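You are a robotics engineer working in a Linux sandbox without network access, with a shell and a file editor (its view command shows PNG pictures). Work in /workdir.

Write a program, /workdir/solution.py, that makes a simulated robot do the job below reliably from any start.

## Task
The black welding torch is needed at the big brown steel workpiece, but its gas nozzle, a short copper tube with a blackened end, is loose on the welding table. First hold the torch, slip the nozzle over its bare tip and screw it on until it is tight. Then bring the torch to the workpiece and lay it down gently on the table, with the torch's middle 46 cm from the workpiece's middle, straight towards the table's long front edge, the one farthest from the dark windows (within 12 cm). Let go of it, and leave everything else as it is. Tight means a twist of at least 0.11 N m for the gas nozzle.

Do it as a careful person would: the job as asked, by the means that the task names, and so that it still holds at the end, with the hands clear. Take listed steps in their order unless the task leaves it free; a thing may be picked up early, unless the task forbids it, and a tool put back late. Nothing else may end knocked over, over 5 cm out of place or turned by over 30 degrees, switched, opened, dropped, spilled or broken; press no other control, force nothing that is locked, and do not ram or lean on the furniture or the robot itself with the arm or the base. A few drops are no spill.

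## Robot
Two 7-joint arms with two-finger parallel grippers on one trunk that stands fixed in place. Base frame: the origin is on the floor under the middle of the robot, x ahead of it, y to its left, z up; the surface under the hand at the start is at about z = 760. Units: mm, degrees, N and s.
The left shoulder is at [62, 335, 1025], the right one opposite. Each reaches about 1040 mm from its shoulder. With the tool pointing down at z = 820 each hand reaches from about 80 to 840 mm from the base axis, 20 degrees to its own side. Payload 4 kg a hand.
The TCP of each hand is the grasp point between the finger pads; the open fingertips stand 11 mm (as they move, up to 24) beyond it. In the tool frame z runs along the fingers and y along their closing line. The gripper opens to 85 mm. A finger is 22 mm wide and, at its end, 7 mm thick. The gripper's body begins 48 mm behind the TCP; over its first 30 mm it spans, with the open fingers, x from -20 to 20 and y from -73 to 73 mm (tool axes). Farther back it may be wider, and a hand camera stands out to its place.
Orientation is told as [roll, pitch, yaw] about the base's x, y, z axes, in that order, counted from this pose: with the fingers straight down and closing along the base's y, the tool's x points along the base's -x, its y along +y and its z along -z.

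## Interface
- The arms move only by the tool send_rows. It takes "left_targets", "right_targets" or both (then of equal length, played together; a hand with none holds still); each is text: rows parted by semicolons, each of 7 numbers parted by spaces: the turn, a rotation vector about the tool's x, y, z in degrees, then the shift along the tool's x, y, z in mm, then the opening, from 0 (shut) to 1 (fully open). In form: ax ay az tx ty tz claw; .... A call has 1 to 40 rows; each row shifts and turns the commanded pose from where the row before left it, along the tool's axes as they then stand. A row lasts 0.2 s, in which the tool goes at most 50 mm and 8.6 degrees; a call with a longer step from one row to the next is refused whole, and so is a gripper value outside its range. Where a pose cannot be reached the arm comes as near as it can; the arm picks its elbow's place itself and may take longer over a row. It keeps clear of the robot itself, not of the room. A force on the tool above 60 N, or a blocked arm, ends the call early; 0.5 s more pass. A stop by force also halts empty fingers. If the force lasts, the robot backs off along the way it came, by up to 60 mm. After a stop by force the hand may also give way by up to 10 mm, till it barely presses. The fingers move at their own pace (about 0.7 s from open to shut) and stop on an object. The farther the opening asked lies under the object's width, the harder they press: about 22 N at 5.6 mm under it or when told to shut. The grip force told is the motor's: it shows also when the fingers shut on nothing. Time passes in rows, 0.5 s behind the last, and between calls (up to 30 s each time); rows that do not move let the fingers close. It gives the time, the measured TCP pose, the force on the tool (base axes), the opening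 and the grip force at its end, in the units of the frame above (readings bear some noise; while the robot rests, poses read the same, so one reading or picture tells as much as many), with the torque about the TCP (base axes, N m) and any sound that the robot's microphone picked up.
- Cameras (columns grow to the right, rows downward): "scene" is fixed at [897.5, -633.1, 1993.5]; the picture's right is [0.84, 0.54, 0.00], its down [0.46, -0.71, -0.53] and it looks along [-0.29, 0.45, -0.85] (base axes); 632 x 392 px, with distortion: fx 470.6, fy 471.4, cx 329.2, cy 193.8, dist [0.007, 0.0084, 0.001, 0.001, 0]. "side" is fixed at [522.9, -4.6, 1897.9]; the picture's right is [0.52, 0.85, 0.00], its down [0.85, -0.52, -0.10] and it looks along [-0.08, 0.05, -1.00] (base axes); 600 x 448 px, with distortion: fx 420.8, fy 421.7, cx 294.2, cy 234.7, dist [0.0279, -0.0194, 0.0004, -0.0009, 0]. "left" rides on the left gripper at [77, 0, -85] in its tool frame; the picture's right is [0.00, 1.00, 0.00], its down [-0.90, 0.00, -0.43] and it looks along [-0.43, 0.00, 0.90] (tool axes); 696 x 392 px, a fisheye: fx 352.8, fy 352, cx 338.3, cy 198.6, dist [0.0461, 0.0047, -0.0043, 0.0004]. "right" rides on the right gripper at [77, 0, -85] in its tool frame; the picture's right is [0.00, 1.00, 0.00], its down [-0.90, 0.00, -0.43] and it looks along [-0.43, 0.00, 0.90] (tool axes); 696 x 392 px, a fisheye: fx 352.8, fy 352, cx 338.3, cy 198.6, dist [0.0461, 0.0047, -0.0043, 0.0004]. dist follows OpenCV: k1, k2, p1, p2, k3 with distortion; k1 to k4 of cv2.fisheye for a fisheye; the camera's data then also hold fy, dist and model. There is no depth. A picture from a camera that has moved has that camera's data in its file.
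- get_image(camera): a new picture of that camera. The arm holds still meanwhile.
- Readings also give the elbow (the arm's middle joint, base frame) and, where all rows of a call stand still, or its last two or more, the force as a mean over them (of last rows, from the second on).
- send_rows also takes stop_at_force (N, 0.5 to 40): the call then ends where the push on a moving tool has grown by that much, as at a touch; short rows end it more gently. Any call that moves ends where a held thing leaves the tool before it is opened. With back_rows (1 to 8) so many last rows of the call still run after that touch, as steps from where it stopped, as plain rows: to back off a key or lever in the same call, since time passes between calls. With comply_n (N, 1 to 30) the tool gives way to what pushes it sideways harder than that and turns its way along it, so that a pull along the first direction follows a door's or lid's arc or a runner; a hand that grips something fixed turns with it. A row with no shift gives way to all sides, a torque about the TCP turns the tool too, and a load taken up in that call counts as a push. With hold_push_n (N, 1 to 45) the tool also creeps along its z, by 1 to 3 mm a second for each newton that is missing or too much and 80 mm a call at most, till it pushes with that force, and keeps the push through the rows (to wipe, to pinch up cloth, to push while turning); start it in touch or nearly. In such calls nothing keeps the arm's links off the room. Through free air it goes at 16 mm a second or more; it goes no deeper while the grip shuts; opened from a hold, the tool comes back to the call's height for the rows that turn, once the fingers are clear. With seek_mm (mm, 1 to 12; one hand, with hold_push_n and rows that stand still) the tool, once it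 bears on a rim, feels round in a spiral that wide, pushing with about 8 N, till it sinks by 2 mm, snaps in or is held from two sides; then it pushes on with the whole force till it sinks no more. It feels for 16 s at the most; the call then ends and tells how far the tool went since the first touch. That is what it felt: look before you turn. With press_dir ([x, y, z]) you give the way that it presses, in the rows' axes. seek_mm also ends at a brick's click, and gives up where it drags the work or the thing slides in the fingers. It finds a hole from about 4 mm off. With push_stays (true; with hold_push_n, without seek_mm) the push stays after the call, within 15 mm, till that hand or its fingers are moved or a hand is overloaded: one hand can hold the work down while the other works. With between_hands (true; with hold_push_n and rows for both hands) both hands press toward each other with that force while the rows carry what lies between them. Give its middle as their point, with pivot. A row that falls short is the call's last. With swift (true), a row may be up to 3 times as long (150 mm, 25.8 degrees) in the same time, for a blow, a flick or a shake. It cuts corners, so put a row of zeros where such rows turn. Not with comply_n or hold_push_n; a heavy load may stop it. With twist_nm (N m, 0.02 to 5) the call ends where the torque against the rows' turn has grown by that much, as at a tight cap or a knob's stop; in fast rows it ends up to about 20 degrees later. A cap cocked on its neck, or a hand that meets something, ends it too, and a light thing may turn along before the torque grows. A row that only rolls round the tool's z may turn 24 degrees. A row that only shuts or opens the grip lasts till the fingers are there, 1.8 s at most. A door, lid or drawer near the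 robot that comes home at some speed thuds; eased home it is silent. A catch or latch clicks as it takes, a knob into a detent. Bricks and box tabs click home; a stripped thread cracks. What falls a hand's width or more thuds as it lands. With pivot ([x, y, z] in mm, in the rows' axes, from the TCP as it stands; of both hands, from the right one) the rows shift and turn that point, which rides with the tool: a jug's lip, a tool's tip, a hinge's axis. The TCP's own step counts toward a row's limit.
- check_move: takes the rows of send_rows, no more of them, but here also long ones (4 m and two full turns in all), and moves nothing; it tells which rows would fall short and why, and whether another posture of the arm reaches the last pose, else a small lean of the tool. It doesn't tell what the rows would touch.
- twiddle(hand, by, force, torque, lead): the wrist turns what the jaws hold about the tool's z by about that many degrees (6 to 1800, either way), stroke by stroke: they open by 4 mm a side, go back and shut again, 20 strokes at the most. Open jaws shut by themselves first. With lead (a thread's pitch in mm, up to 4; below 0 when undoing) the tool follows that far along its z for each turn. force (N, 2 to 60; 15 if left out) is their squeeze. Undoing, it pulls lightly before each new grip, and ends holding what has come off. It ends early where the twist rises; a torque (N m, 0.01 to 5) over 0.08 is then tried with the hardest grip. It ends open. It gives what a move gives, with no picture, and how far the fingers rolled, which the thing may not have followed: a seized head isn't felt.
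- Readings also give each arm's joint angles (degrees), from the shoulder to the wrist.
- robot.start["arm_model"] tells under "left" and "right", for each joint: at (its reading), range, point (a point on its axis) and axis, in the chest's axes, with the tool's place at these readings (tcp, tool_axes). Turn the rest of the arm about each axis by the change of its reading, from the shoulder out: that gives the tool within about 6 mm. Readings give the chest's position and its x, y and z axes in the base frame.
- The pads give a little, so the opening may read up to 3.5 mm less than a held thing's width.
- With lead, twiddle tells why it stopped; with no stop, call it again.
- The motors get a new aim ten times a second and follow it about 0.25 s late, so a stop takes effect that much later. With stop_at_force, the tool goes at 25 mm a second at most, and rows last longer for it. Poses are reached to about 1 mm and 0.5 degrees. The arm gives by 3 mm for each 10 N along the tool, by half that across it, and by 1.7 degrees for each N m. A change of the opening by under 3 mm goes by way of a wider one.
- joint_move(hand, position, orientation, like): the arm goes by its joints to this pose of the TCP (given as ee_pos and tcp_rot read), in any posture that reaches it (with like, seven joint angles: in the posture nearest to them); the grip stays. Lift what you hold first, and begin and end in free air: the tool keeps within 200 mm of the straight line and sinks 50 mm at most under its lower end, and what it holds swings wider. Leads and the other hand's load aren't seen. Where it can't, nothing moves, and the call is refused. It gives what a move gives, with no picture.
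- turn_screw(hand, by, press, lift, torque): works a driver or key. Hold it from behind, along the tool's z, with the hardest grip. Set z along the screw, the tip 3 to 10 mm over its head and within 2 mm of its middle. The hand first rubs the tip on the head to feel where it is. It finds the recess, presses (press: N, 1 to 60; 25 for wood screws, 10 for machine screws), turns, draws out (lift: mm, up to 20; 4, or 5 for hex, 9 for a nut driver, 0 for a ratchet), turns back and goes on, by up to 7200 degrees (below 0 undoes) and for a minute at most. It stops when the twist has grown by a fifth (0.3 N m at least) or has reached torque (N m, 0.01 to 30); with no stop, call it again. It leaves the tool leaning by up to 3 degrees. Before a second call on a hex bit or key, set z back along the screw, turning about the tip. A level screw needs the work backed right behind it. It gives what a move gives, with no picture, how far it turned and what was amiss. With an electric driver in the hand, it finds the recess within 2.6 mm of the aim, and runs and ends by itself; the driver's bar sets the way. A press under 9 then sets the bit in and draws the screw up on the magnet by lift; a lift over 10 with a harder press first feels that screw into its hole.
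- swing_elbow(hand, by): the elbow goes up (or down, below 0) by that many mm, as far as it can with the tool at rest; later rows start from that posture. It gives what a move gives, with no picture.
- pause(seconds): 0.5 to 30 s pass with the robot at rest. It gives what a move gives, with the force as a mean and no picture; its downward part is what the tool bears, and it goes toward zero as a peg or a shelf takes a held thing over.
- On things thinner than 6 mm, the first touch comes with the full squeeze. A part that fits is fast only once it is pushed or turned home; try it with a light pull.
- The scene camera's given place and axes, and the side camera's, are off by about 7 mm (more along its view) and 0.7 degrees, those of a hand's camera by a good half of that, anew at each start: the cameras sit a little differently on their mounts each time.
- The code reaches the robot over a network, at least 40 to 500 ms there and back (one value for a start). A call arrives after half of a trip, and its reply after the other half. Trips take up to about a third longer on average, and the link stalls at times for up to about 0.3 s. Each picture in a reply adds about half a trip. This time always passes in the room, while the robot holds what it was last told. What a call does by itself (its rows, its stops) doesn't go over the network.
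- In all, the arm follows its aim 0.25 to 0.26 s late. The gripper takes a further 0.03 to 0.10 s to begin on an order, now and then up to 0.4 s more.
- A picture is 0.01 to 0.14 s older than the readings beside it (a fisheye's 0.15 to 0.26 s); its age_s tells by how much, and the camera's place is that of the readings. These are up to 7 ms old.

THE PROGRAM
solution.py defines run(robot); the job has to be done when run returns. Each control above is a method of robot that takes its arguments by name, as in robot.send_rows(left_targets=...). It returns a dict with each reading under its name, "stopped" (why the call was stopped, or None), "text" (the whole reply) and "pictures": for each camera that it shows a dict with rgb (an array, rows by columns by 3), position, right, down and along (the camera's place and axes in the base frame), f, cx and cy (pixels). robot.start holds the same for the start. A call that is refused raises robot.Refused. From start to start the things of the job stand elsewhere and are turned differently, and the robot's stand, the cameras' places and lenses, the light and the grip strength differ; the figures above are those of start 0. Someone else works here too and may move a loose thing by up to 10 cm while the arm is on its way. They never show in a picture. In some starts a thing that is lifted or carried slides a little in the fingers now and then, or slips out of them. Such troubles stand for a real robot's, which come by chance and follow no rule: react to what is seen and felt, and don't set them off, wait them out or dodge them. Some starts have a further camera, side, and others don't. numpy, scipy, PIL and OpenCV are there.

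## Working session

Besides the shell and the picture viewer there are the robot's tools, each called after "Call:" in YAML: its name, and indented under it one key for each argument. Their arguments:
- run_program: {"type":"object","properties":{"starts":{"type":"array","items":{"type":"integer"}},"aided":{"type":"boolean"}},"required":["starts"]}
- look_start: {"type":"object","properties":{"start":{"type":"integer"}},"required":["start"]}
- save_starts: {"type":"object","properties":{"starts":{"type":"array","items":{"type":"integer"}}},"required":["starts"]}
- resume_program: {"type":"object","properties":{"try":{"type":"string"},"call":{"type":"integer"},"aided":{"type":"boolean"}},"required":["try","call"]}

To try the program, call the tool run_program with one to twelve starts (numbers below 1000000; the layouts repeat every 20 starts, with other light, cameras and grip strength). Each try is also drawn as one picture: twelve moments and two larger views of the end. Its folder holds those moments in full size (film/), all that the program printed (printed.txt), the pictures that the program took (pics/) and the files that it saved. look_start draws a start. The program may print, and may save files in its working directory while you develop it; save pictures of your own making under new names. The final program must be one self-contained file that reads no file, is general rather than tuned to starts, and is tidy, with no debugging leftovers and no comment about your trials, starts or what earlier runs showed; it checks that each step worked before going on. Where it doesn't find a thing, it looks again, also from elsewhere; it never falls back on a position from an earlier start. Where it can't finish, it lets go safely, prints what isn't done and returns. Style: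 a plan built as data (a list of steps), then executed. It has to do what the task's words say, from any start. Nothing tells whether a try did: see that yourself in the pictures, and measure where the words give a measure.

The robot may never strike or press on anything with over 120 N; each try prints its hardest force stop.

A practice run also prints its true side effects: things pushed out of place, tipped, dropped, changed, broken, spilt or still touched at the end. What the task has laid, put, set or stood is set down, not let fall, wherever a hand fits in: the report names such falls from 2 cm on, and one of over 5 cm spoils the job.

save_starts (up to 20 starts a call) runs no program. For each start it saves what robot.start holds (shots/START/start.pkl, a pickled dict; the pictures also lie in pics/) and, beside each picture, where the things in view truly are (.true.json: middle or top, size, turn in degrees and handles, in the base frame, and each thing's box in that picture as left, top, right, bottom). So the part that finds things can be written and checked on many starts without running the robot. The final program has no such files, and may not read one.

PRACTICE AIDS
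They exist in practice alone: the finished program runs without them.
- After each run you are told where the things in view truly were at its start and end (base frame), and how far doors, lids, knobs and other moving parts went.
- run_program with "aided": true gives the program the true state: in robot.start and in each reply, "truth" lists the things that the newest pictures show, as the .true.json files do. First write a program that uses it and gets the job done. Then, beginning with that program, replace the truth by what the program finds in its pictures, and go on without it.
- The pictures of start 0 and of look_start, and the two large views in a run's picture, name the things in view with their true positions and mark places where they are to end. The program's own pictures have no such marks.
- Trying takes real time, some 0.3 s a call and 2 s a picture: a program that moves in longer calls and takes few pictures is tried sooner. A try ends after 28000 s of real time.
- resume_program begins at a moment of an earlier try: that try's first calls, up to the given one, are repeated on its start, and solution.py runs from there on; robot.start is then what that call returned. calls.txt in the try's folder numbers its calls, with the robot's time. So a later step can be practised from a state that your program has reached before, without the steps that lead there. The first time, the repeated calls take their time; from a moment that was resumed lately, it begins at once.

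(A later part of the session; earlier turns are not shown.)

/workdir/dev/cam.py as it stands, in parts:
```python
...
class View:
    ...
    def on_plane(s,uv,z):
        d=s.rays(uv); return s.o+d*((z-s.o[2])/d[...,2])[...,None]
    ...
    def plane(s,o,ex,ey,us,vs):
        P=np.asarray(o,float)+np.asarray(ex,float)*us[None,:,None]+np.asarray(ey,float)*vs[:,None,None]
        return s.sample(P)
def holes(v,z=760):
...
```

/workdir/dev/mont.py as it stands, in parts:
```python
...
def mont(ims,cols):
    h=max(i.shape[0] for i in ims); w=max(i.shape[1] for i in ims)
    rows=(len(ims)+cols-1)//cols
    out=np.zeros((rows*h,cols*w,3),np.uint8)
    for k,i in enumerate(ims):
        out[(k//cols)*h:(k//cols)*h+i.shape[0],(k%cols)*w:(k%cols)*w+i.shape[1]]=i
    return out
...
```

View /workdir/runs/012_start0/film.png

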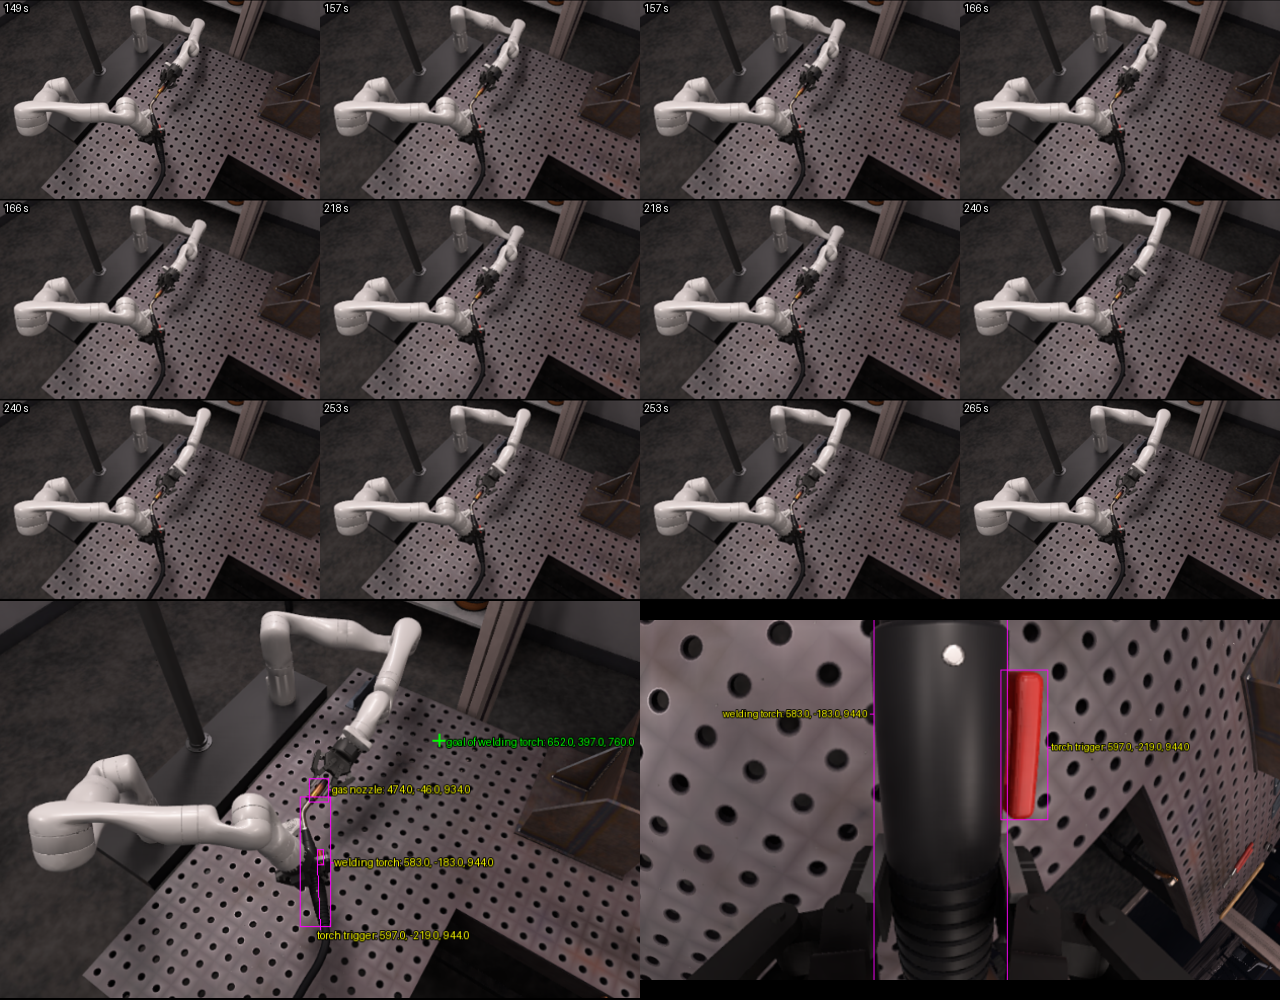

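```bash
cd /workdir && ls runs/012_start0/film runs/012_start0/pics | head -60; python3 -c "
import pickle,numpy as np,cv2,sys
sys.path.insert(0,'dev')
from mont import mont
S=pickle.load(open('runs/012_start0/shots.pkl','rb'))
for s in S: print(s['cam'],s['state']['left_elbow'],s['state']['left_joint angles'])
S0=pickle.load(open('runs/011_start0/shots.pkl','rb'))
print(S0[0]['state']['left_elbow'],S0[0]['state']['left_joint angles'])
cv2.imwrite('dev/a.png',mont([s['pic']['rgb'] for s in [S0[0],S[0],S[2],S[6]]],2)[:,:,::-1])
"; cat dev/mont.py
```

```text
runs/012_start0/film:
00_149s.png
01_157s.png
02_157s.png
03_166s.png
04_166s.png
05_218s.png
06_218s.png
07_240s.png
08_240s.png
09_253s.png
10_253s.png
11_265s.png

runs/012_start0/pics:
153_left.json
153_left.png
157_left.json
157_left.png
158_right.json
158_right.png
161_left.json
161_left.png
162_right.json
162_right.png
164_left.json
164_left.png
165_right.json
165_right.png
168_left.json
168_left.png
169_right.json
169_right.png
left [373.0, 551.5, 855.7] [-32.8, 114.4, -102.5, 110.8, 70.8, 29.5, 164.7]
right [373.0, 551.5, 855.7] [-32.8, 114.4, -102.5, 110.8, 70.8, 29.5, 164.7]
left [400.8, 578.0, 983.7] [-34.6, 96.3, -82.5, 110.8, 6.9, 12.5, 60.9]
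right [400.8, 578.0, 983.7] [-34.6, 96.3, -82.5, 110.8, 6.9, 12.5, 60.9]
left [397.7, 576.7, 978.0] [-34.6, 97.0, -83.0, 110.6, 10.1, 12.8, 63.9]
right [397.7, 576.7, 978.0] [-34.6, 97.0, -83.0, 110.6, 10.1, 12.8, 63.9]
left [398.6, 576.7, 977.0] [-34.6, 97.2, -83.2, 110.5, 10.9, 12.8, 64.2]
right [398.6, 576.7, 977.0] [-34.6, 97.2, -83.2, 110.5, 10.9, 12.8, 64.2]
[385.2, 565.7, 897.9] [-34.0, 108.4, -95.8, 111.6, 63.6, 21.3, 168.8]
import pickle,numpy as np,cv2,sys
def mont(ims,cols):
    h=max(i.shape[0] for i in ims); w=max(i.shape[1] for i in ims)
    rows=(len(ims)+cols-1)//cols
    out=np.zeros((rows*h,cols*w,3),np.uint8)
    for k,i in enumerate(ims):
        out[(k//cols)*h:(k//cols)*h+i.shape[0],(k%cols)*w:(k%cols)*w+i.shape[1]]=i
    return out
if __name__=='__main__':
  for cam in ['scene','right','left','side']:
    for part in range(2):
        ims=[]
        for s in range(part*10,part*10+10):
            d=pickle.load(open(f'shots/{s}/start.pkl','rb'))
            if cam not in d['pictures']: continue
            im=d['pictures'][cam]['rgb'][:,:,::-1].copy()
            cv2.putText(im,str(s),(5,25),0,0.9,(0,255,255),2)
            ims.append(im)
        cv2.imwrite(f'dev/m_{cam}_{part}.png',mont(ims,3))
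```

View /workdir/dev/a.png

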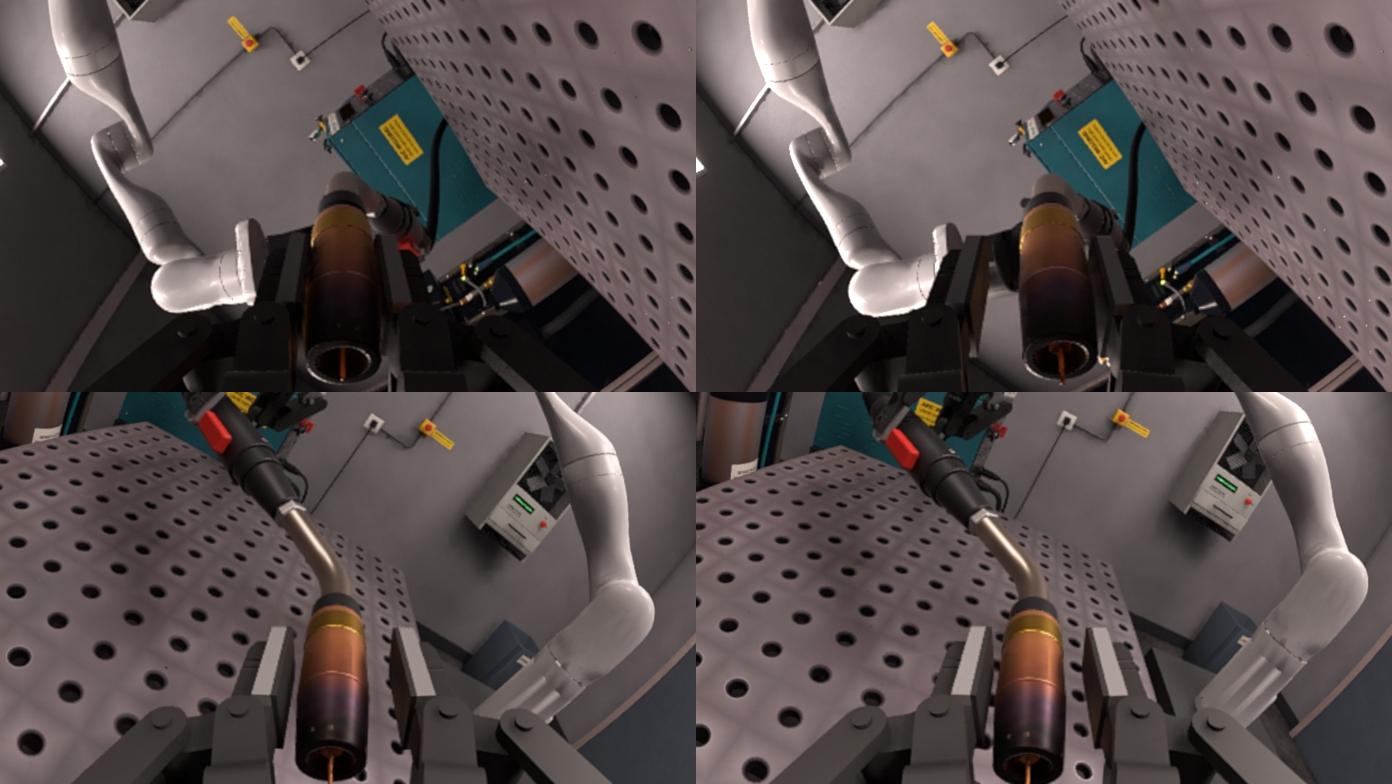

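View /workdir/dev/m_scene_0.png

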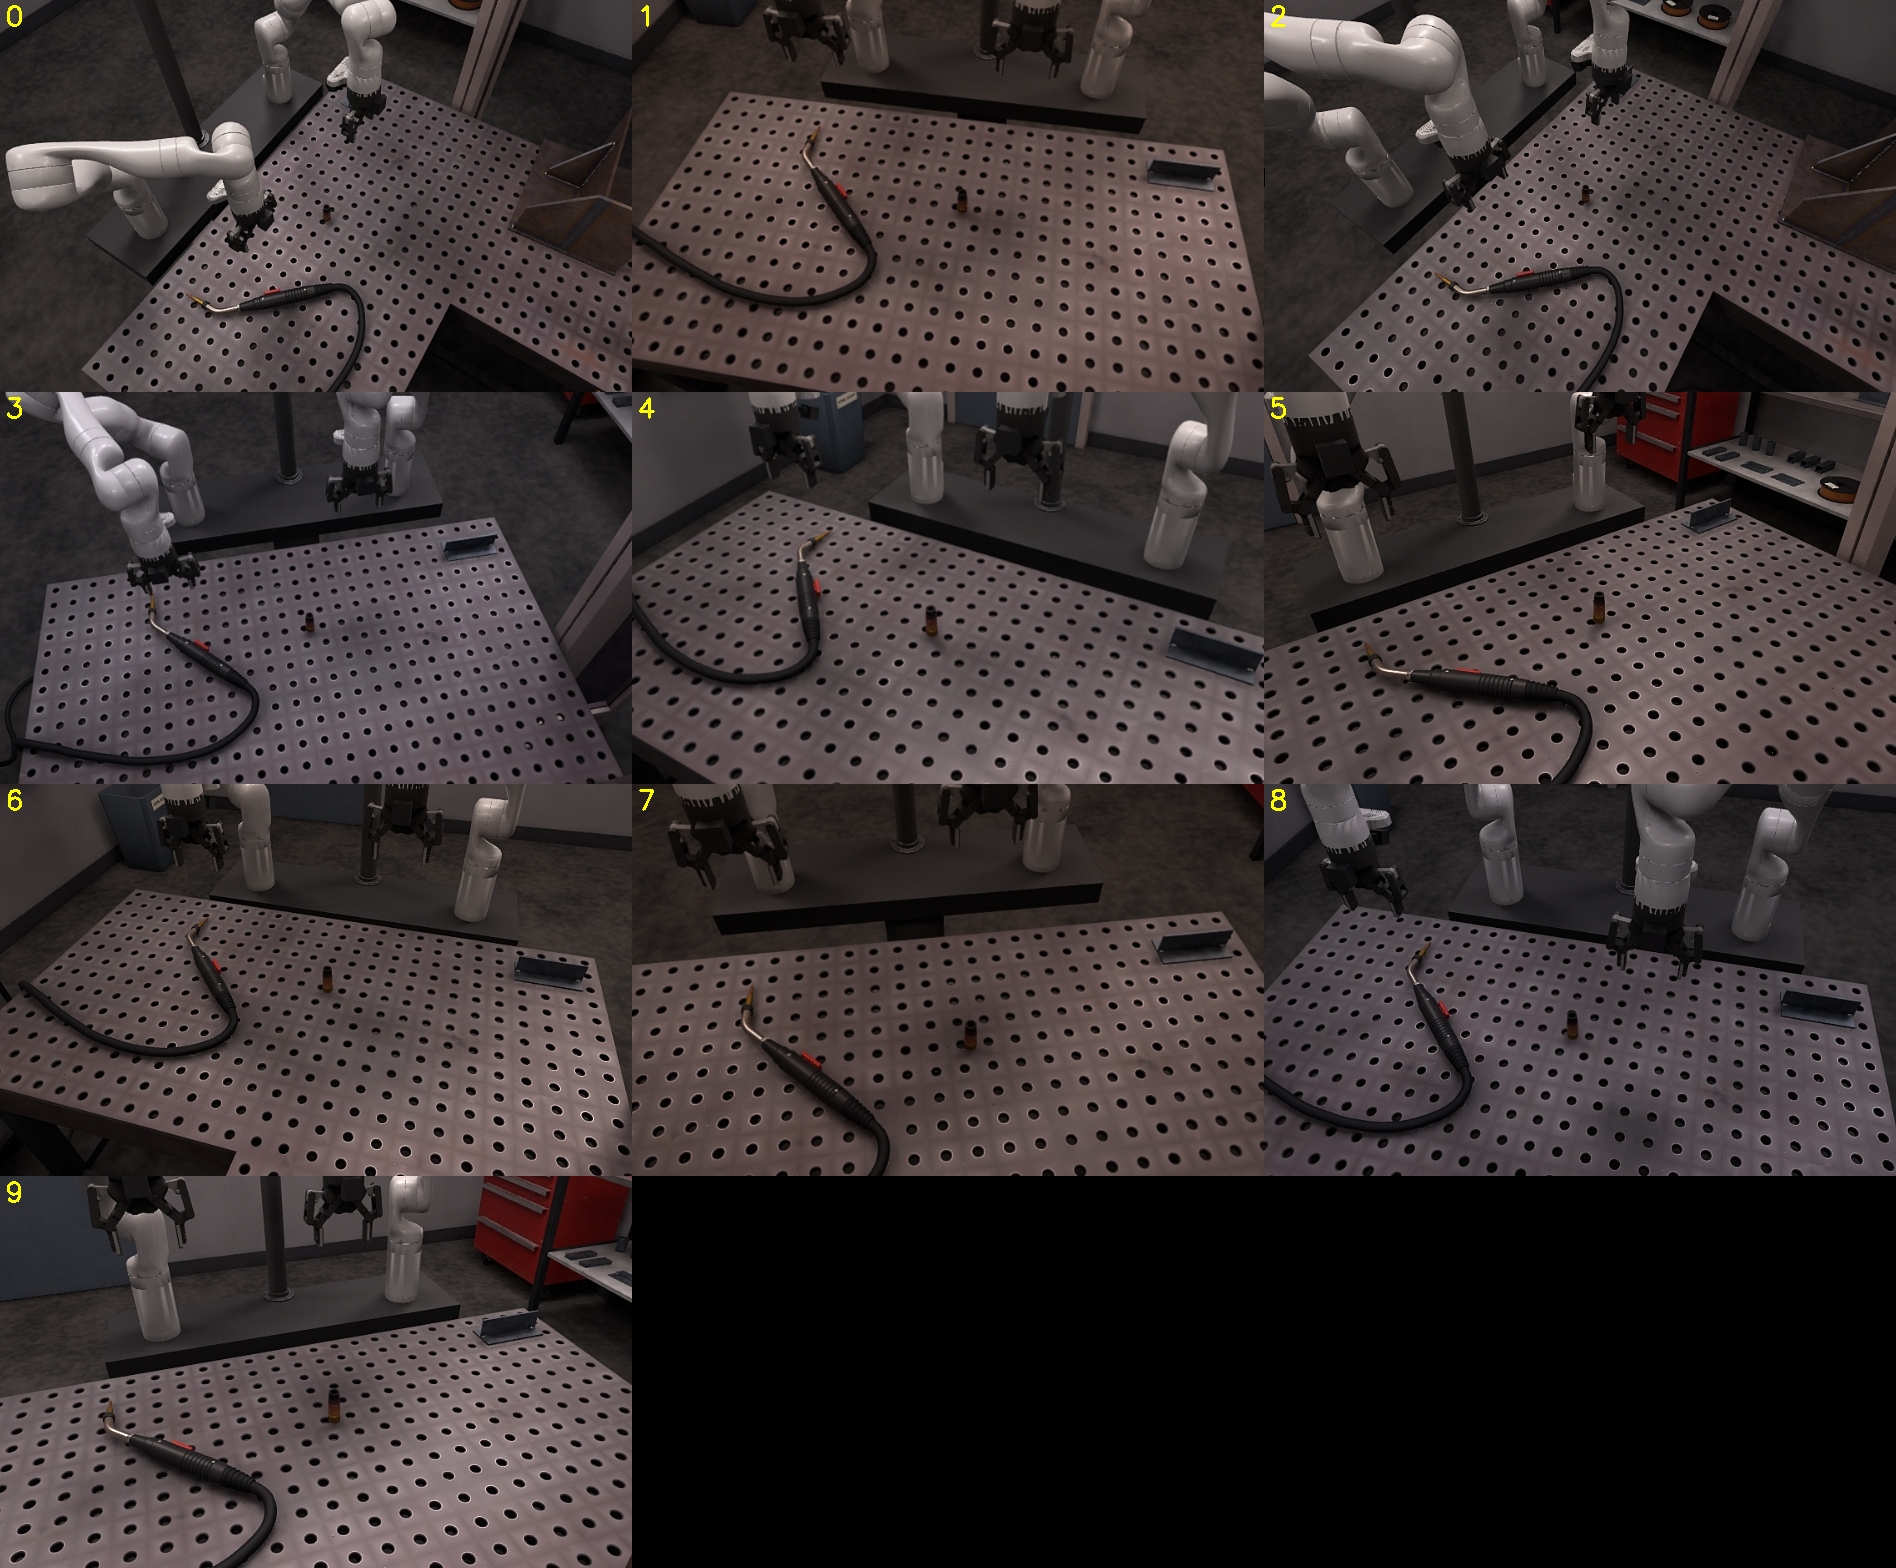

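```bash
cd /workdir && python3 -c "
import pickle,numpy as np,cv2,sys,pprint
sys.path.insert(0,'dev')
d=pickle.load(open('shots/0/start.pkl','rb'))
print(d.keys())
pprint.pprint(d['arm_model'],width=200)
print({k:(v if k!='rgb' else v.shape) for k,v in d['pictures']['left'].items()})
S=pickle.load(open('runs/003_start0/shots.pkl','rb'))
for s in S: print(s['tag'],s['cam'],s['state'][s['cam']+'_ee_pos'],s['state'][s['cam']+'_tcp_rot'])
im=S[0]['pic']['rgb']; im=(255*(im/255.)**0.7).astype(np.uint8)
cv2.imwrite('dev/a.png',cv2.resize(im,None,fx=2,fy=2,interpolation=cv2.INTER_CUBIC)[:,:,::-1])
"; cat shots/0/pics/000_scene.true.json | head -c 2500
```

```text
dict_keys(['stopped', 'text', 'clock', 'left_ee_pos', 'left_tcp_rot', 'left_ft_force', 'left_ft_torque', 'left_grip_width', 'left_finger_force', 'left_joint angles', 'left_elbow', 'right_ee_pos', 'right_tcp_rot', 'right_ft_force', 'right_ft_torque', 'right_grip_width', 'right_finger_force', 'right_joint angles', 'right_elbow', 'chest position', 'chest axes', 'pictures', 'arm_model'])
{'left': {'at': [19.77, 34.9, -19.95, 49.07, 11.35, 97.52, 145.16],
          'axis': [[0.0, 0.0, -1.0], [0.3383, 0.941, 0.0], [0.5385, -0.1936, 0.8201], [0.5813, 0.7899, -0.1952], [0.8137, -0.5664, 0.131], [0.5713, 0.8207, 0.0], [0.0001, -0.0001, -1.0]],
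          'point': [[60.0, 330.0, -128.4], [61.8, 335.1, 0.0], [177.3, 300.3, 172.5], [286.8, 254.6, 346.3], [452.7, 131.5, 374.9], [538.8, 71.3, 388.7], [538.7, 71.2, 221.3]],
          'range': [[-175.0, 175.0], [-126.0, 126.0], [-175.0, 175.0], [2.0, 145.0], [-175.0, 175.0], [-117.0, 117.0], [-175.0, 175.0]],
          'slides': [False, False, False, False, False, False, False],
          'tcp': [538.7, 71.2, 79.2],
          'tool_axes': [[-1.0, 0.0001, -0.0001], [0.0001, 1.0, -0.0001], [0.0001, -0.0001, -1.0]]},
 'right': {'at': [-40.48, 39.08, -83.59, 91.79, 39.02, 84.51, 134.28],
           'axis': [[0.0, 0.0, 1.0], [0.6491, 0.7607, 0.0], [-0.4795, 0.4092, -0.7763], [-0.5143, 0.5858, 0.6264], [-0.6957, -0.712, 0.0946], [-0.7153, 0.6989, -0.0004], [-0.0009, -0.0004, 1.0]],
           'point': [[60.0, -330.0, -128.4], [56.5, -334.1, 0.0], [153.3, -425.0, 163.3], [250.9, -507.4, 330.6], [392.6, -355.2, 314.9], [466.2, -279.7, 304.9], [466.2, -279.5, 137.4]],
           'range': [[-175.0, 175.0], [-126.0, 126.0], [-175.0, 175.0], [2.0, 145.0], [-175.0, 175.0], [-117.0, 117.0], [-175.0, 175.0]],
           'slides': [False, False, False, False, False, False, False],
           'tcp': [466.3, -279.4, -4.6],
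           'tool_axes': [[-1.0, 0.001, -0.0009], [0.001, 1.0, 0.0004], [0.0009, 0.0004, -1.0]]}}
{'position': array([ 463. ,   70.8, 1188.3]), 'right': array([1.6e-03, 1.0e+00, 2.0e-04]), 'down': array([ 0.9029, -0.0015,  0.4299]), 'along': array([ 4.299e-01, -5.000e-04, -9.029e-01]), 'f': 352.8, 'cx': 338.3, 'cy': 198.6, 'fy': 352.0, 'dist': array([ 0.0461,  0.0047, -0.0043,  0.0004]), 'model': 'fisheye', 'age_s': 0.204, 'rgb': (392, 696, 3)}
wp left [598.1, 250.3, 1100.7] [-0.2, -45.1, 0.2]
wp2 left [602.4, 348.0, 1200.7] [1.1, -69.9, -1.0]
noz left [500.8, -31.0, 899.9] [-0.1, 0.0, -0.1]
noz2 left [498.7, -1.6, 864.0] [-3.0, -32.2, -79.8]
torch right [339.2, -431.4, 848.4] [0.0, -0.1, -0.1]
torch right [340.1, -428.9, 851.1] [0.0, 0.0, 69.7]
torch right [450.2, -389.3, 900.4] [-0.2, -0.1, -45.3]
torch right [564.6, -285.5, 949.8] [-0.1, -0.1, 45.6]
pre right [564.5, -286.6, 829.5] [-0.1, -0.1, 45.0]
held right [563.8, -288.3, 785.9] [0.0, 0.1, 45.1]
lift right [565.1, -287.1, 829.6] [0.3, -0.2, 44.7]
lift right [565.7, -287.2, 949.5] [0.5, 0.1, 44.5]
{"time_s": 0.0, "things": [{"name": "welding torch", "centre": [471.0, -327.0, 771.0], "size": [242.0, 38.0, 355.0], "yaw": -90.0, "tilt": 98, "foot_top_z": [711.0, 831.0], "handles": [[565.0, -287.0, 779.0]], "box": [184, 283, 333, 315]}, {"name": "welding table", "top": [686.0, -72.0, 760.0], "size": [1240.0, 420.0], "yaw": -90.0}, {"name": "torch trigger", "centre": [506.0, -313.0, 774.0], "moves": "slides", "axis": [0.7, -0.69, 0.2], "now": -0.0, "shut_open": [0.0, 4.0], "box": [263, 288, 280, 295]}, {"name": "gas nozzle", "centre": [500.0, -30.0, 793.0], "size": [23.0, 23.0, 66.0], "yaw": -90.0, "tilt": 0, "foot_top_z": [760.0, 826.0], "box": [323, 204, 331, 221]}]}Traceback (most recent call last):
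  File "<string>", line 9, in <module>
    for s in S: print(s['tag'],s['cam'],s['state'][s['cam']+'_ee_pos'],s['state'][s['cam']+'_tcp_rot'])
                                        ~~~~~~~~~~^^^^^^^^^^^^^^^^^^^^
KeyError: 'scene_ee_pos'
```

View /workdir/dev/a.png

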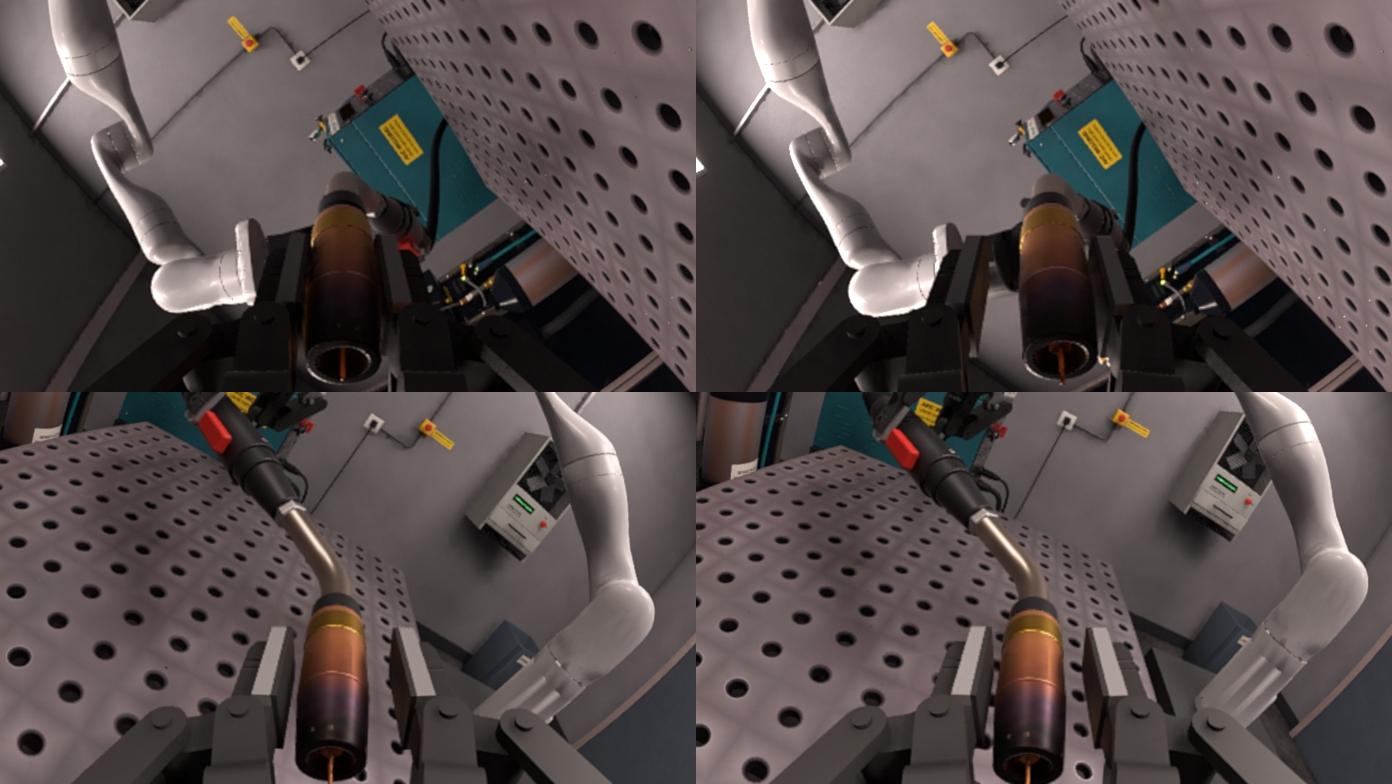

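```bash
cd /workdir && python3 -c "
import pickle,numpy as np,cv2,sys,pprint
sys.path.insert(0,'dev')
from cam import *
S=pickle.load(open('runs/003_start0/shots.pkl','rb'))
FL=np.array([-1.02,1.56,4.35,-0.22,-0.02,-0.49])
im=S[0]['pic']['rgb']; g=lambda im:(255*(im/255.)**0.7).astype(np.uint8)
v=View(S[0]['pic'],FL)
o=v.plane([0,0,770],[0,-1,0],[-1,0,0],np.arange(-800,0,1.15),np.arange(-1500,-600,1.15))
out=np.zeros((783+392,1392,3),np.uint8)
out[:392,:696]=g(im); out[:392,696:]=g(S[1]['pic']['rgb']); out[392:392+o.shape[0],:o.shape[1]]=g(o)
st=pickle.load(open('shots/0/start.pkl','rb'))
w=View(st['pictures']['scene']); o=w.plane([0,0,770],[0,-1,0],[-1,0,0],np.arange(-800,0,1.15),np.arange(-1500,-600,1.15)); out[392:392+o.shape[0],696:696+o.shape[1]]=g(o)
cv2.imwrite('dev/a.png',out[:,:,::-1])
"
```

```text
(no output)
```

View /workdir/dev/a.png

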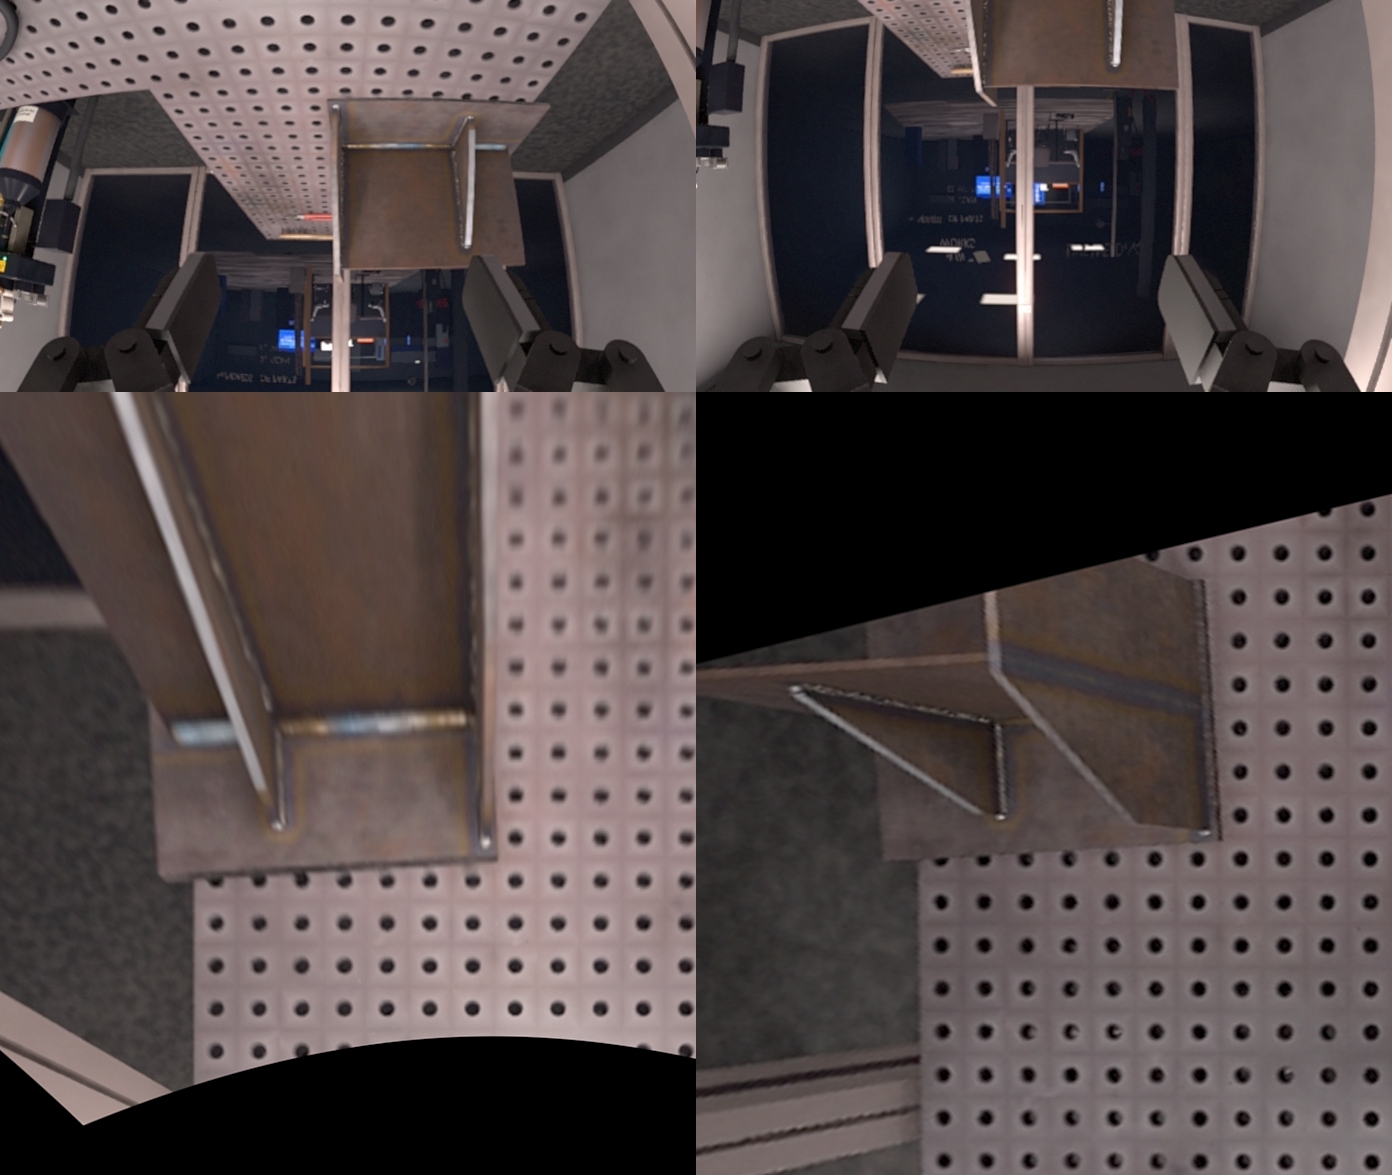

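```bash
cd /workdir && head -12 runs/003_start0/calls.txt | cut -c1-200; python3 -c "
import pickle,numpy as np,cv2,sys,pprint
sys.path.insert(0,'dev')
from cam import *
R0=np.diag([-1.,1.,-1.])
FL=np.array([-1.02,1.56,4.35,-0.22,-0.02,-0.49])
for r in ('003','004','006'):
  S=pickle.load(open(f'runs/{r}_start0/shots.pkl','rb'))
  for s in S:
    if s['cam']!='left': continue
    v=View(s['pic'],FL); h=holes(v)
    R=Rot.from_euler('xyz',s['state']['left_tcp_rot'],degrees=True).as_matrix()@R0
    print(r,s['tag'],len(h),s['pic']['age_s'],R.T@(v.o0-s['state']['left_ee_pos']),end=' ')
    if len(h):
        P=v.on_plane(h[:,:2],759)[:,:2]-[496.5,4.4]
        print(np.median((P+25.4)%50.8-25.4,0),np.std((P+25.4)%50.8-25.4,0))
    else: print()
"
```

```text
1 2.0 s send_rows
2 2.3 s get_image
3 5.8 s send_rows
4 6.0 s get_image
5 11.4 s send_rows
6 11.7 s get_image
7 15.3 s send_rows
8 15.6 s get_image
9 18.8 s send_rows
10 21.7 s send_rows
11 22.0 s get_image
12 25.9 s send_rows
003 wp 23 0.206 [ 76.58  -0.6  -83.36] [-0.54 -0.92] [0.26 0.54]
003 wp2 0 0.196 [ 76.64  -0.53 -83.45] 
003 noz 48 0.198 [ 75.4   -0.78 -83.6 ] [ 0.04 -0.96] [2.21 2.62]
003 noz2 8 0.191 [ 76.55   0.57 -84.16] [-0.15 -0.23] [0.29 0.31]
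004 cal 72 0.207 [ 76.11   0.91 -84.13] [-0.68 -0.33] [0.35 0.43]
004 cal 66 0.197 [ 75.55   0.26 -84.23] [ 0.04 -0.71] [0.51 0.53]
004 noz 28 0.202 [ 76.25  -0.66 -84.14] [-0.39 -0.88] [0.35 0.46]
004 noz 11 0.207 [ 75.45  -0.35 -84.53] [-0.2  -0.13] [0.37 0.43]
004 nozheld 10 0.199 [ 75.65  -0.46 -84.24] [-0.3  -0.14] [0.19 0.51]
004 nozlift 26 0.18 [ 75.75  -0.56 -84.14] [-0.21 -0.39] [0.26 0.55]
004 far 46 0.185 [ 76.     0.2  -84.53] [-0.21 -0.23] [0.33 0.2 ]
004 near 37 0.187 [ 75.56   0.16 -84.44] [-0.21 -0.37] [0.27 0.17]
004 near 15 0.193 [ 76.22   1.2  -84.47] [-0.29  0.08] [0.26 0.27]
004 near 11 0.208 [ 76.3    1.32 -84.24] [ 0.12 -0.82] [0.25 0.24]
004 near 11 0.199 [ 76.6    0.86 -84.22] [-0.45 -0.3 ] [0.26 0.3 ]
004 near 39 0.183 [ 75.83   0.62 -84.43] [-0.34 -0.48] [0.35 0.22]
006 cal 64 0.199 [ 76.05  -0.15 -83.63] [-0.54 -0.63] [0.29 0.67]
006 noz 11 0.196 [ 75.8   -0.25 -84.4 ] [-0.28 -0.49] [0.34 0.39]
006 noz 12 0.188 [ 75.7  -0.3 -84.1] [-0.17 -0.5 ] [0.33 0.46]
006 nozheld 10 0.19 [ 75.8  -0.3 -84.1] [-0.28 -0.44] [0.18 0.49]
006 far 15 0.197 [ 75.65   0.24 -84.01] [-0.83  0.16] [0.17 0.24]
006 far 13 0.203 [ 76.16  -1.06 -84.51] [ 0.06 -0.92] [0.35 0.48]
006 far 13 0.186 [ 78.58  -0.29 -84.28] [-0.36 -0.81] [0.12 0.27]
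006 near 12 0.185 [ 78.03   0.03 -84.15] [-0.1  -0.89] [0.14 0.21]
006 near 13 0.185 [ 76.43  -1.23 -84.06] [-0.53 -0.06] [0.22 0.18]
006 near 14 0.181 [ 75.95   0.36 -84.  ] [-0.98  0.01] [0.22 0.22]
```

```bash
cd /workdir && cat > dev/arm.py <<'EOF'
import pickle,numpy as np
from scipy.spatial.transform import Rotation as Rot
from scipy.optimize import least_squares
np.set_printoptions(precision=1,suppress=True,linewidth=160)
st=pickle.load(open('/workdir/shots/0/start.pkl','rb')); C=np.array(st['chest position'])
R0=np.diag([-1.,1.,-1.])
def rpy(r,p,y): return Rot.from_euler('xyz',[r,p,y],degrees=True).as_matrix()@R0
def unit(v): v=np.asarray(v,float); return v/np.linalg.norm(v)
def rot(axis,deg): return Rot.from_rotvec(unit(axis)*np.radians(deg)).as_matrix()
def frame(z,x):
    z=unit(z); x=unit(np.asarray(x,float)-z*np.dot(x,z)); return np.column_stack([x,np.cross(z,x),z])
def fk(h,q):
    m=st['arm_model'][h]; R=np.eye(3); t=np.zeros(3); pts=[]
    for a,p,q0,qi in zip(m['axis'],m['point'],m['at'],q):
        p=np.array(p); pts.append(R@p+t+C); Q=rot(a,qi-q0); t=R@(p-Q@p)+t; R=R@Q
    return R@m['tcp']+t+C,R@np.array(m['tool_axes']).T,pts
def ik(h,p,R,q0,ez=None):
    rg=np.array(st['arm_model'][h]['range'])
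    def res(q):
        a,A,pts=fk(h,q); r=[*(a-p),*(np.degrees(Rot.from_matrix(A@R.T).as_rotvec())*5),*((q-q0)*0.01)]
        if ez is not None: r.append((pts[3][2]-ez)*0.05)
        return r
    r=least_squares(res,np.clip(q0,rg[:,0]+1,rg[:,1]-1),bounds=(rg[:,0],rg[:,1])); return r.x,np.linalg.norm(r.fun[:6]),fk(h,r.x)[2][3]
if __name__=='__main__':
    q0=np.array(st['arm_model']['left']['at'])
    print(fk('left',[-34.0,108.4,-95.8,111.6,63.6,21.3,168.8]))
    for z in (950,1020):
      for back in (0,170):
        t=unit([0,1,0.09]); L=frame(-t,[0,0,1])
        for ez in (1000,1150,1300,1400):
            print(z,back,ez,*ik('left',np.array([470,-36,z])+t*back,L,np.array([-30,60,-50,110,0,50,50.]),ez))
    for s in range(20):
        d=pickle.load(open(f'/workdir/shots/{s}/start.pkl','rb')); print(s,d['left_ee_pos'],d['left_joint angles'],d['right_ee_pos'],d['right_joint angles'],d['left_tcp_rot'],d['chest position'])
EOF
python3 dev/arm.py
```

```text
(array([470.6, -39.6, 945.7]), array([[-0.8,  0.6,  0. ],
       [ 0. ,  0.1, -1. ],
       [-0.6, -0.8, -0.1]]), [array([ 59.7, 330.1, 896.5]), array([  56.6,  334.6, 1024.9]), array([218.6, 451.4, 958.4]), array([385.3, 564.7, 898. ]), array([439.3, 369.3, 946.8]), array([465.8, 269.1, 968.6]), array([468.3, 102.1, 956.3])])
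950 0 1000 [-34.6  94.3 -82.8 111.1   7.3  12.9  90.6] 0.005892843335803477 [399.  577.8 999.3]
950 0 1150 [-28.4  73.6 -59.  111.4 -69.7  31.6 158.6] 0.01417171160107487 [ 409.2  528.8 1149.1]
950 0 1300 [  6.   52.5  -2.8 112.7 -95.5  81.  165.4] 0.06136723835930263 [ 392.2  300.8 1281.1]
950 0 1400 [  8.4  52.3   0.8 112.8 -96.5  83.6 165.1] 0.37272958956863106 [ 389.9  286.5 1282. ]
950 170 1000 [-57.3  94.2 -85.8 109.3  10.5  37.8  87.5] 0.0013619005329929144 [ 277.   689.7 1000.1]
950 170 1150 [-52.3  73.6 -62.3 109.5 -34.9  44.9 129.9] 0.006032770845223667 [ 298.3  653.7 1149.1]
950 170 1300 [-20.2  51.2  -7.  110.7 -71.6  85.1 160.8] 0.0342146631400182 [ 365.   448.1 1289.3]
950 170 1400 [-14.9  50.6   0.7 110.9 -74.   90.3 162.4] 0.33147313983331034 [ 372.7  418.9 1291.6]
1020 0 1000 [-34.   94.1 -96.3 111.5  45.3  17.9  46. ] 0.007563949091347877 [ 400.9  575.5 1001.3]
1020 0 1150 [-33.3  73.7 -74.6 111.6 -52.1  21.2 135.4] 0.015833253964854365 [ 390.3  559.3 1148.5]
1020 0 1300 [-16.8  49.9 -37.1 112.2 -84.8  56.6 155.9] 0.009471741146720794 [ 363.6  429.  1298.7]
1020 0 1400 [  7.9  42.6   0.1 113.2 -95.1  82.1 155.8] 0.17794835001563108 [ 342.6  296.1 1334.5]
1020 170 1000 [-56.2  94.2 -99.4 109.2  21.6  40.3  67.6] 0.0013205257676311354 [ 282.7  686.3 1000.5]
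1020 170 1150 [-56.5  73.6 -77.1 109.2 -23.6  41.8 110.1] 0.004205010114116797 [ 273.   670.9 1149.4]
1020 170 1300 [-42.2  50.  -41.2 109.7 -59.7  66.8 142.3] 0.0068027230263679106 [ 292.   549.9 1298.4]
1020 170 1400 [-15.6  41.3  -0.3 110.8 -73.9  92.3 153.1] 0.15473578681501465 [ 325.9  409.8 1340.9]
0 [538.5, 71.0, 1104.1] [19.8, 34.9, -19.9, 49.1, 11.4, 97.5, 145.2] [466.3, -279.5, 1020.2] [-40.5, 39.1, -83.6, 91.8, 39.0, 84.5, 134.3] [0.0, 0.0, 0.0] [-0.3, 0.1, 1024.9]
1 [443.8, 120.8, 1083.9] [8.6, 19.7, -29.2, 78.1, 9.5, 84.6, 142.8] [467.4, -277.4, 1079.7] [-39.5, 34.5, -83.0, 82.9, 34.3, 91.9, 139.2] [0.0, 0.0, 0.0] [0.1, -0.1, 1024.9]
2 [538.0, 76.2, 1030.3] [14.2, 35.7, -27.3, 63.2, 15.6, 84.5, 141.5] [469.0, -274.9, 1046.9] [-38.1, 32.5, -75.8, 87.6, 31.5, 84.5, 141.5] [0.0, 0.0, 0.0] [-0.0, 0.1, 1024.9]
3 [446.2, 110.8, 1091.3] [12.1, 20.1, -26.0, 75.6, 8.7, 86.2, 142.8] [530.8, -333.9, 1007.7] [-37.1, 39.2, -67.4, 81.8, 36.1, 82.5, 149.9] [0.0, 0.0, 0.0] [0.0, -0.0, 1024.7]
4 [451.3, 89.1, 1064.8] [17.3, 22.2, -21.7, 76.9, 8.1, 82.4, 141.4] [525.4, -342.7, 1017.6] [-39.3, 39.1, -69.9, 81.6, 36.6, 84.1, 150.2] [0.0, 0.0, 0.0] [-0.0, -0.0, 1024.8]
5 [443.6, 120.7, 1078.6] [12.9, 18.9, -22.4, 79.2, 7.1, 83.3, 144.9] [496.0, -361.0, 1075.6] [39.1, 26.9, 69.5, 81.9, -25.1, 88.1, -151.0] [0.0, 0.0, 0.0] [-0.0, 0.1, 1024.8]
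6 [434.4, 151.2, 1088.0] [3.7, 16.5, -29.9, 81.6, 8.2, 84.0, 146.6] [470.8, -271.8, 1034.8] [-37.1, 32.5, -73.8, 88.9, 31.4, 82.3, 141.4] [0.0, 0.0, 0.0] [0.1, -0.0, 1024.6]
7 [446.4, 110.5, 1097.8] [12.6, 20.0, -25.4, 74.5, 8.5, 87.3, 143.0] [480.4, -254.0, 1083.6] [-31.6, 30.5, -71.2, 79.3, 28.7, 89.9, 143.1] [0.0, 0.0, 0.0] [0.1, -0.1, 1024.8]
8 [530.7, 115.9, 1028.6] [5.6, 33.6, -34.8, 69.3, 18.6, 82.5, 141.8] [474.1, -410.4, 1013.0] [24.9, 21.7, 51.1, 93.3, -17.6, 73.5, -150.8] [0.0, 0.0, 0.0] [-0.2, -0.0, 1024.8]
9 [373.1, 47.3, 1050.3] [23.5, 17.8, -25.3, 86.3, 7.6, 77.6, 130.7] [453.6, -299.5, 1108.2] [-44.0, 27.5, -78.2, 81.0, 27.0, 92.5, 148.5] [-0.1, 0.0, 0.0] [-0.1, -0.0, 1024.9]
10 [446.1, 111.0, 1073.8] [12.9, 20.2, -24.4, 78.5, 8.3, 83.0, 143.1] [496.5, -221.4, 1053.1] [-23.1, 31.8, -63.4, 79.8, 28.3, 85.2, 141.0] [0.0, 0.0, 0.0] [0.1, -0.1, 1024.9]
11 [531.7, 112.2, 1012.4] [7.0, 34.0, -32.3, 71.0, 17.7, 79.8, 142.1] [445.2, -311.9, 1090.0] [-48.8, 31.1, -85.5, 85.6, 31.0, 91.4, 145.0] [0.0, 0.0, 0.0] [0.0, -0.0, 1024.9]
12 [444.1, 119.4, 1071.0] [7.4, 20.4, -31.1, 79.9, 10.5, 82.5, 141.7] [458.0, -292.9, 1061.2] [-43.8, 34.5, -84.1, 87.7, 34.3, 88.5, 139.9] [0.0, 0.0, 0.0] [0.1, 0.1, 1024.8]
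13 [522.4, 149.6, 1020.9] [-0.8, 31.7, -38.3, 75.1, 19.4, 79.6, 143.3] [474.4, -392.4, 1108.8] [38.1, 24.2, 73.5, 79.8, -23.2, 92.6, -147.3] [0.0, 0.0, 0.0] [0.0, -0.1, 1024.9]
14 [444.5, 118.2, 1084.4] [6.3, 20.7, -33.4, 77.6, 11.3, 85.0, 141.0] [473.5, -267.1, 1085.5] [-36.5, 34.0, -80.6, 80.6, 33.5, 92.5, 139.4] [0.0, 0.0, 0.0] [-0.2, -0.1, 1024.9]
15 [453.4, 76.3, 1058.5] [20.5, 23.3, -18.9, 76.2, 7.4, 81.7, 141.0] [534.0, -417.5, 1042.8] [22.0, 30.6, 55.9, 77.5, -25.1, 84.6, -147.7] [0.0, 0.0, 0.0] [0.0, 0.1, 1024.8]
16 [454.8, 68.2, 1052.0] [21.1, 24.3, -19.4, 76.0, 7.9, 81.1, 139.9] [457.5, -293.7, 1072.8] [-43.8, 32.9, -82.9, 86.0, 32.6, 89.5, 141.8] [0.0, 0.0, 0.0] [0.2, 0.1, 1024.9]
17 [453.6, 76.9, 1044.2] [20.5, 23.6, -18.7, 78.3, 7.5, 79.3, 140.9] [471.2, -271.2, 1035.7] [-36.9, 32.5, -73.8, 88.7, 31.4, 82.5, 141.3] [0.0, 0.0, 0.0] [-0.2, 0.0, 1024.8]
18 [511.6, 182.8, 1034.7] [-10.3, 30.8, -48.1, 77.5, 22.7, 81.4, 143.0] [472.9, -267.9, 1049.2] [-36.4, 32.8, -75.3, 86.3, 31.8, 85.2, 140.8] [0.0, 0.0, 0.0] [0.0, 0.0, 1024.9]
19 [540.6, 55.7, 1111.8] [23.3, 36.4, -16.2, 44.4, 9.7, 100.2, 145.3] [515.2, -422.3, 1023.1] [24.6, 29.9, 59.1, 84.0, -25.8, 80.5, -144.7] [0.0, 0.0, 0.0] [-0.0, -0.1, 1024.7]
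```

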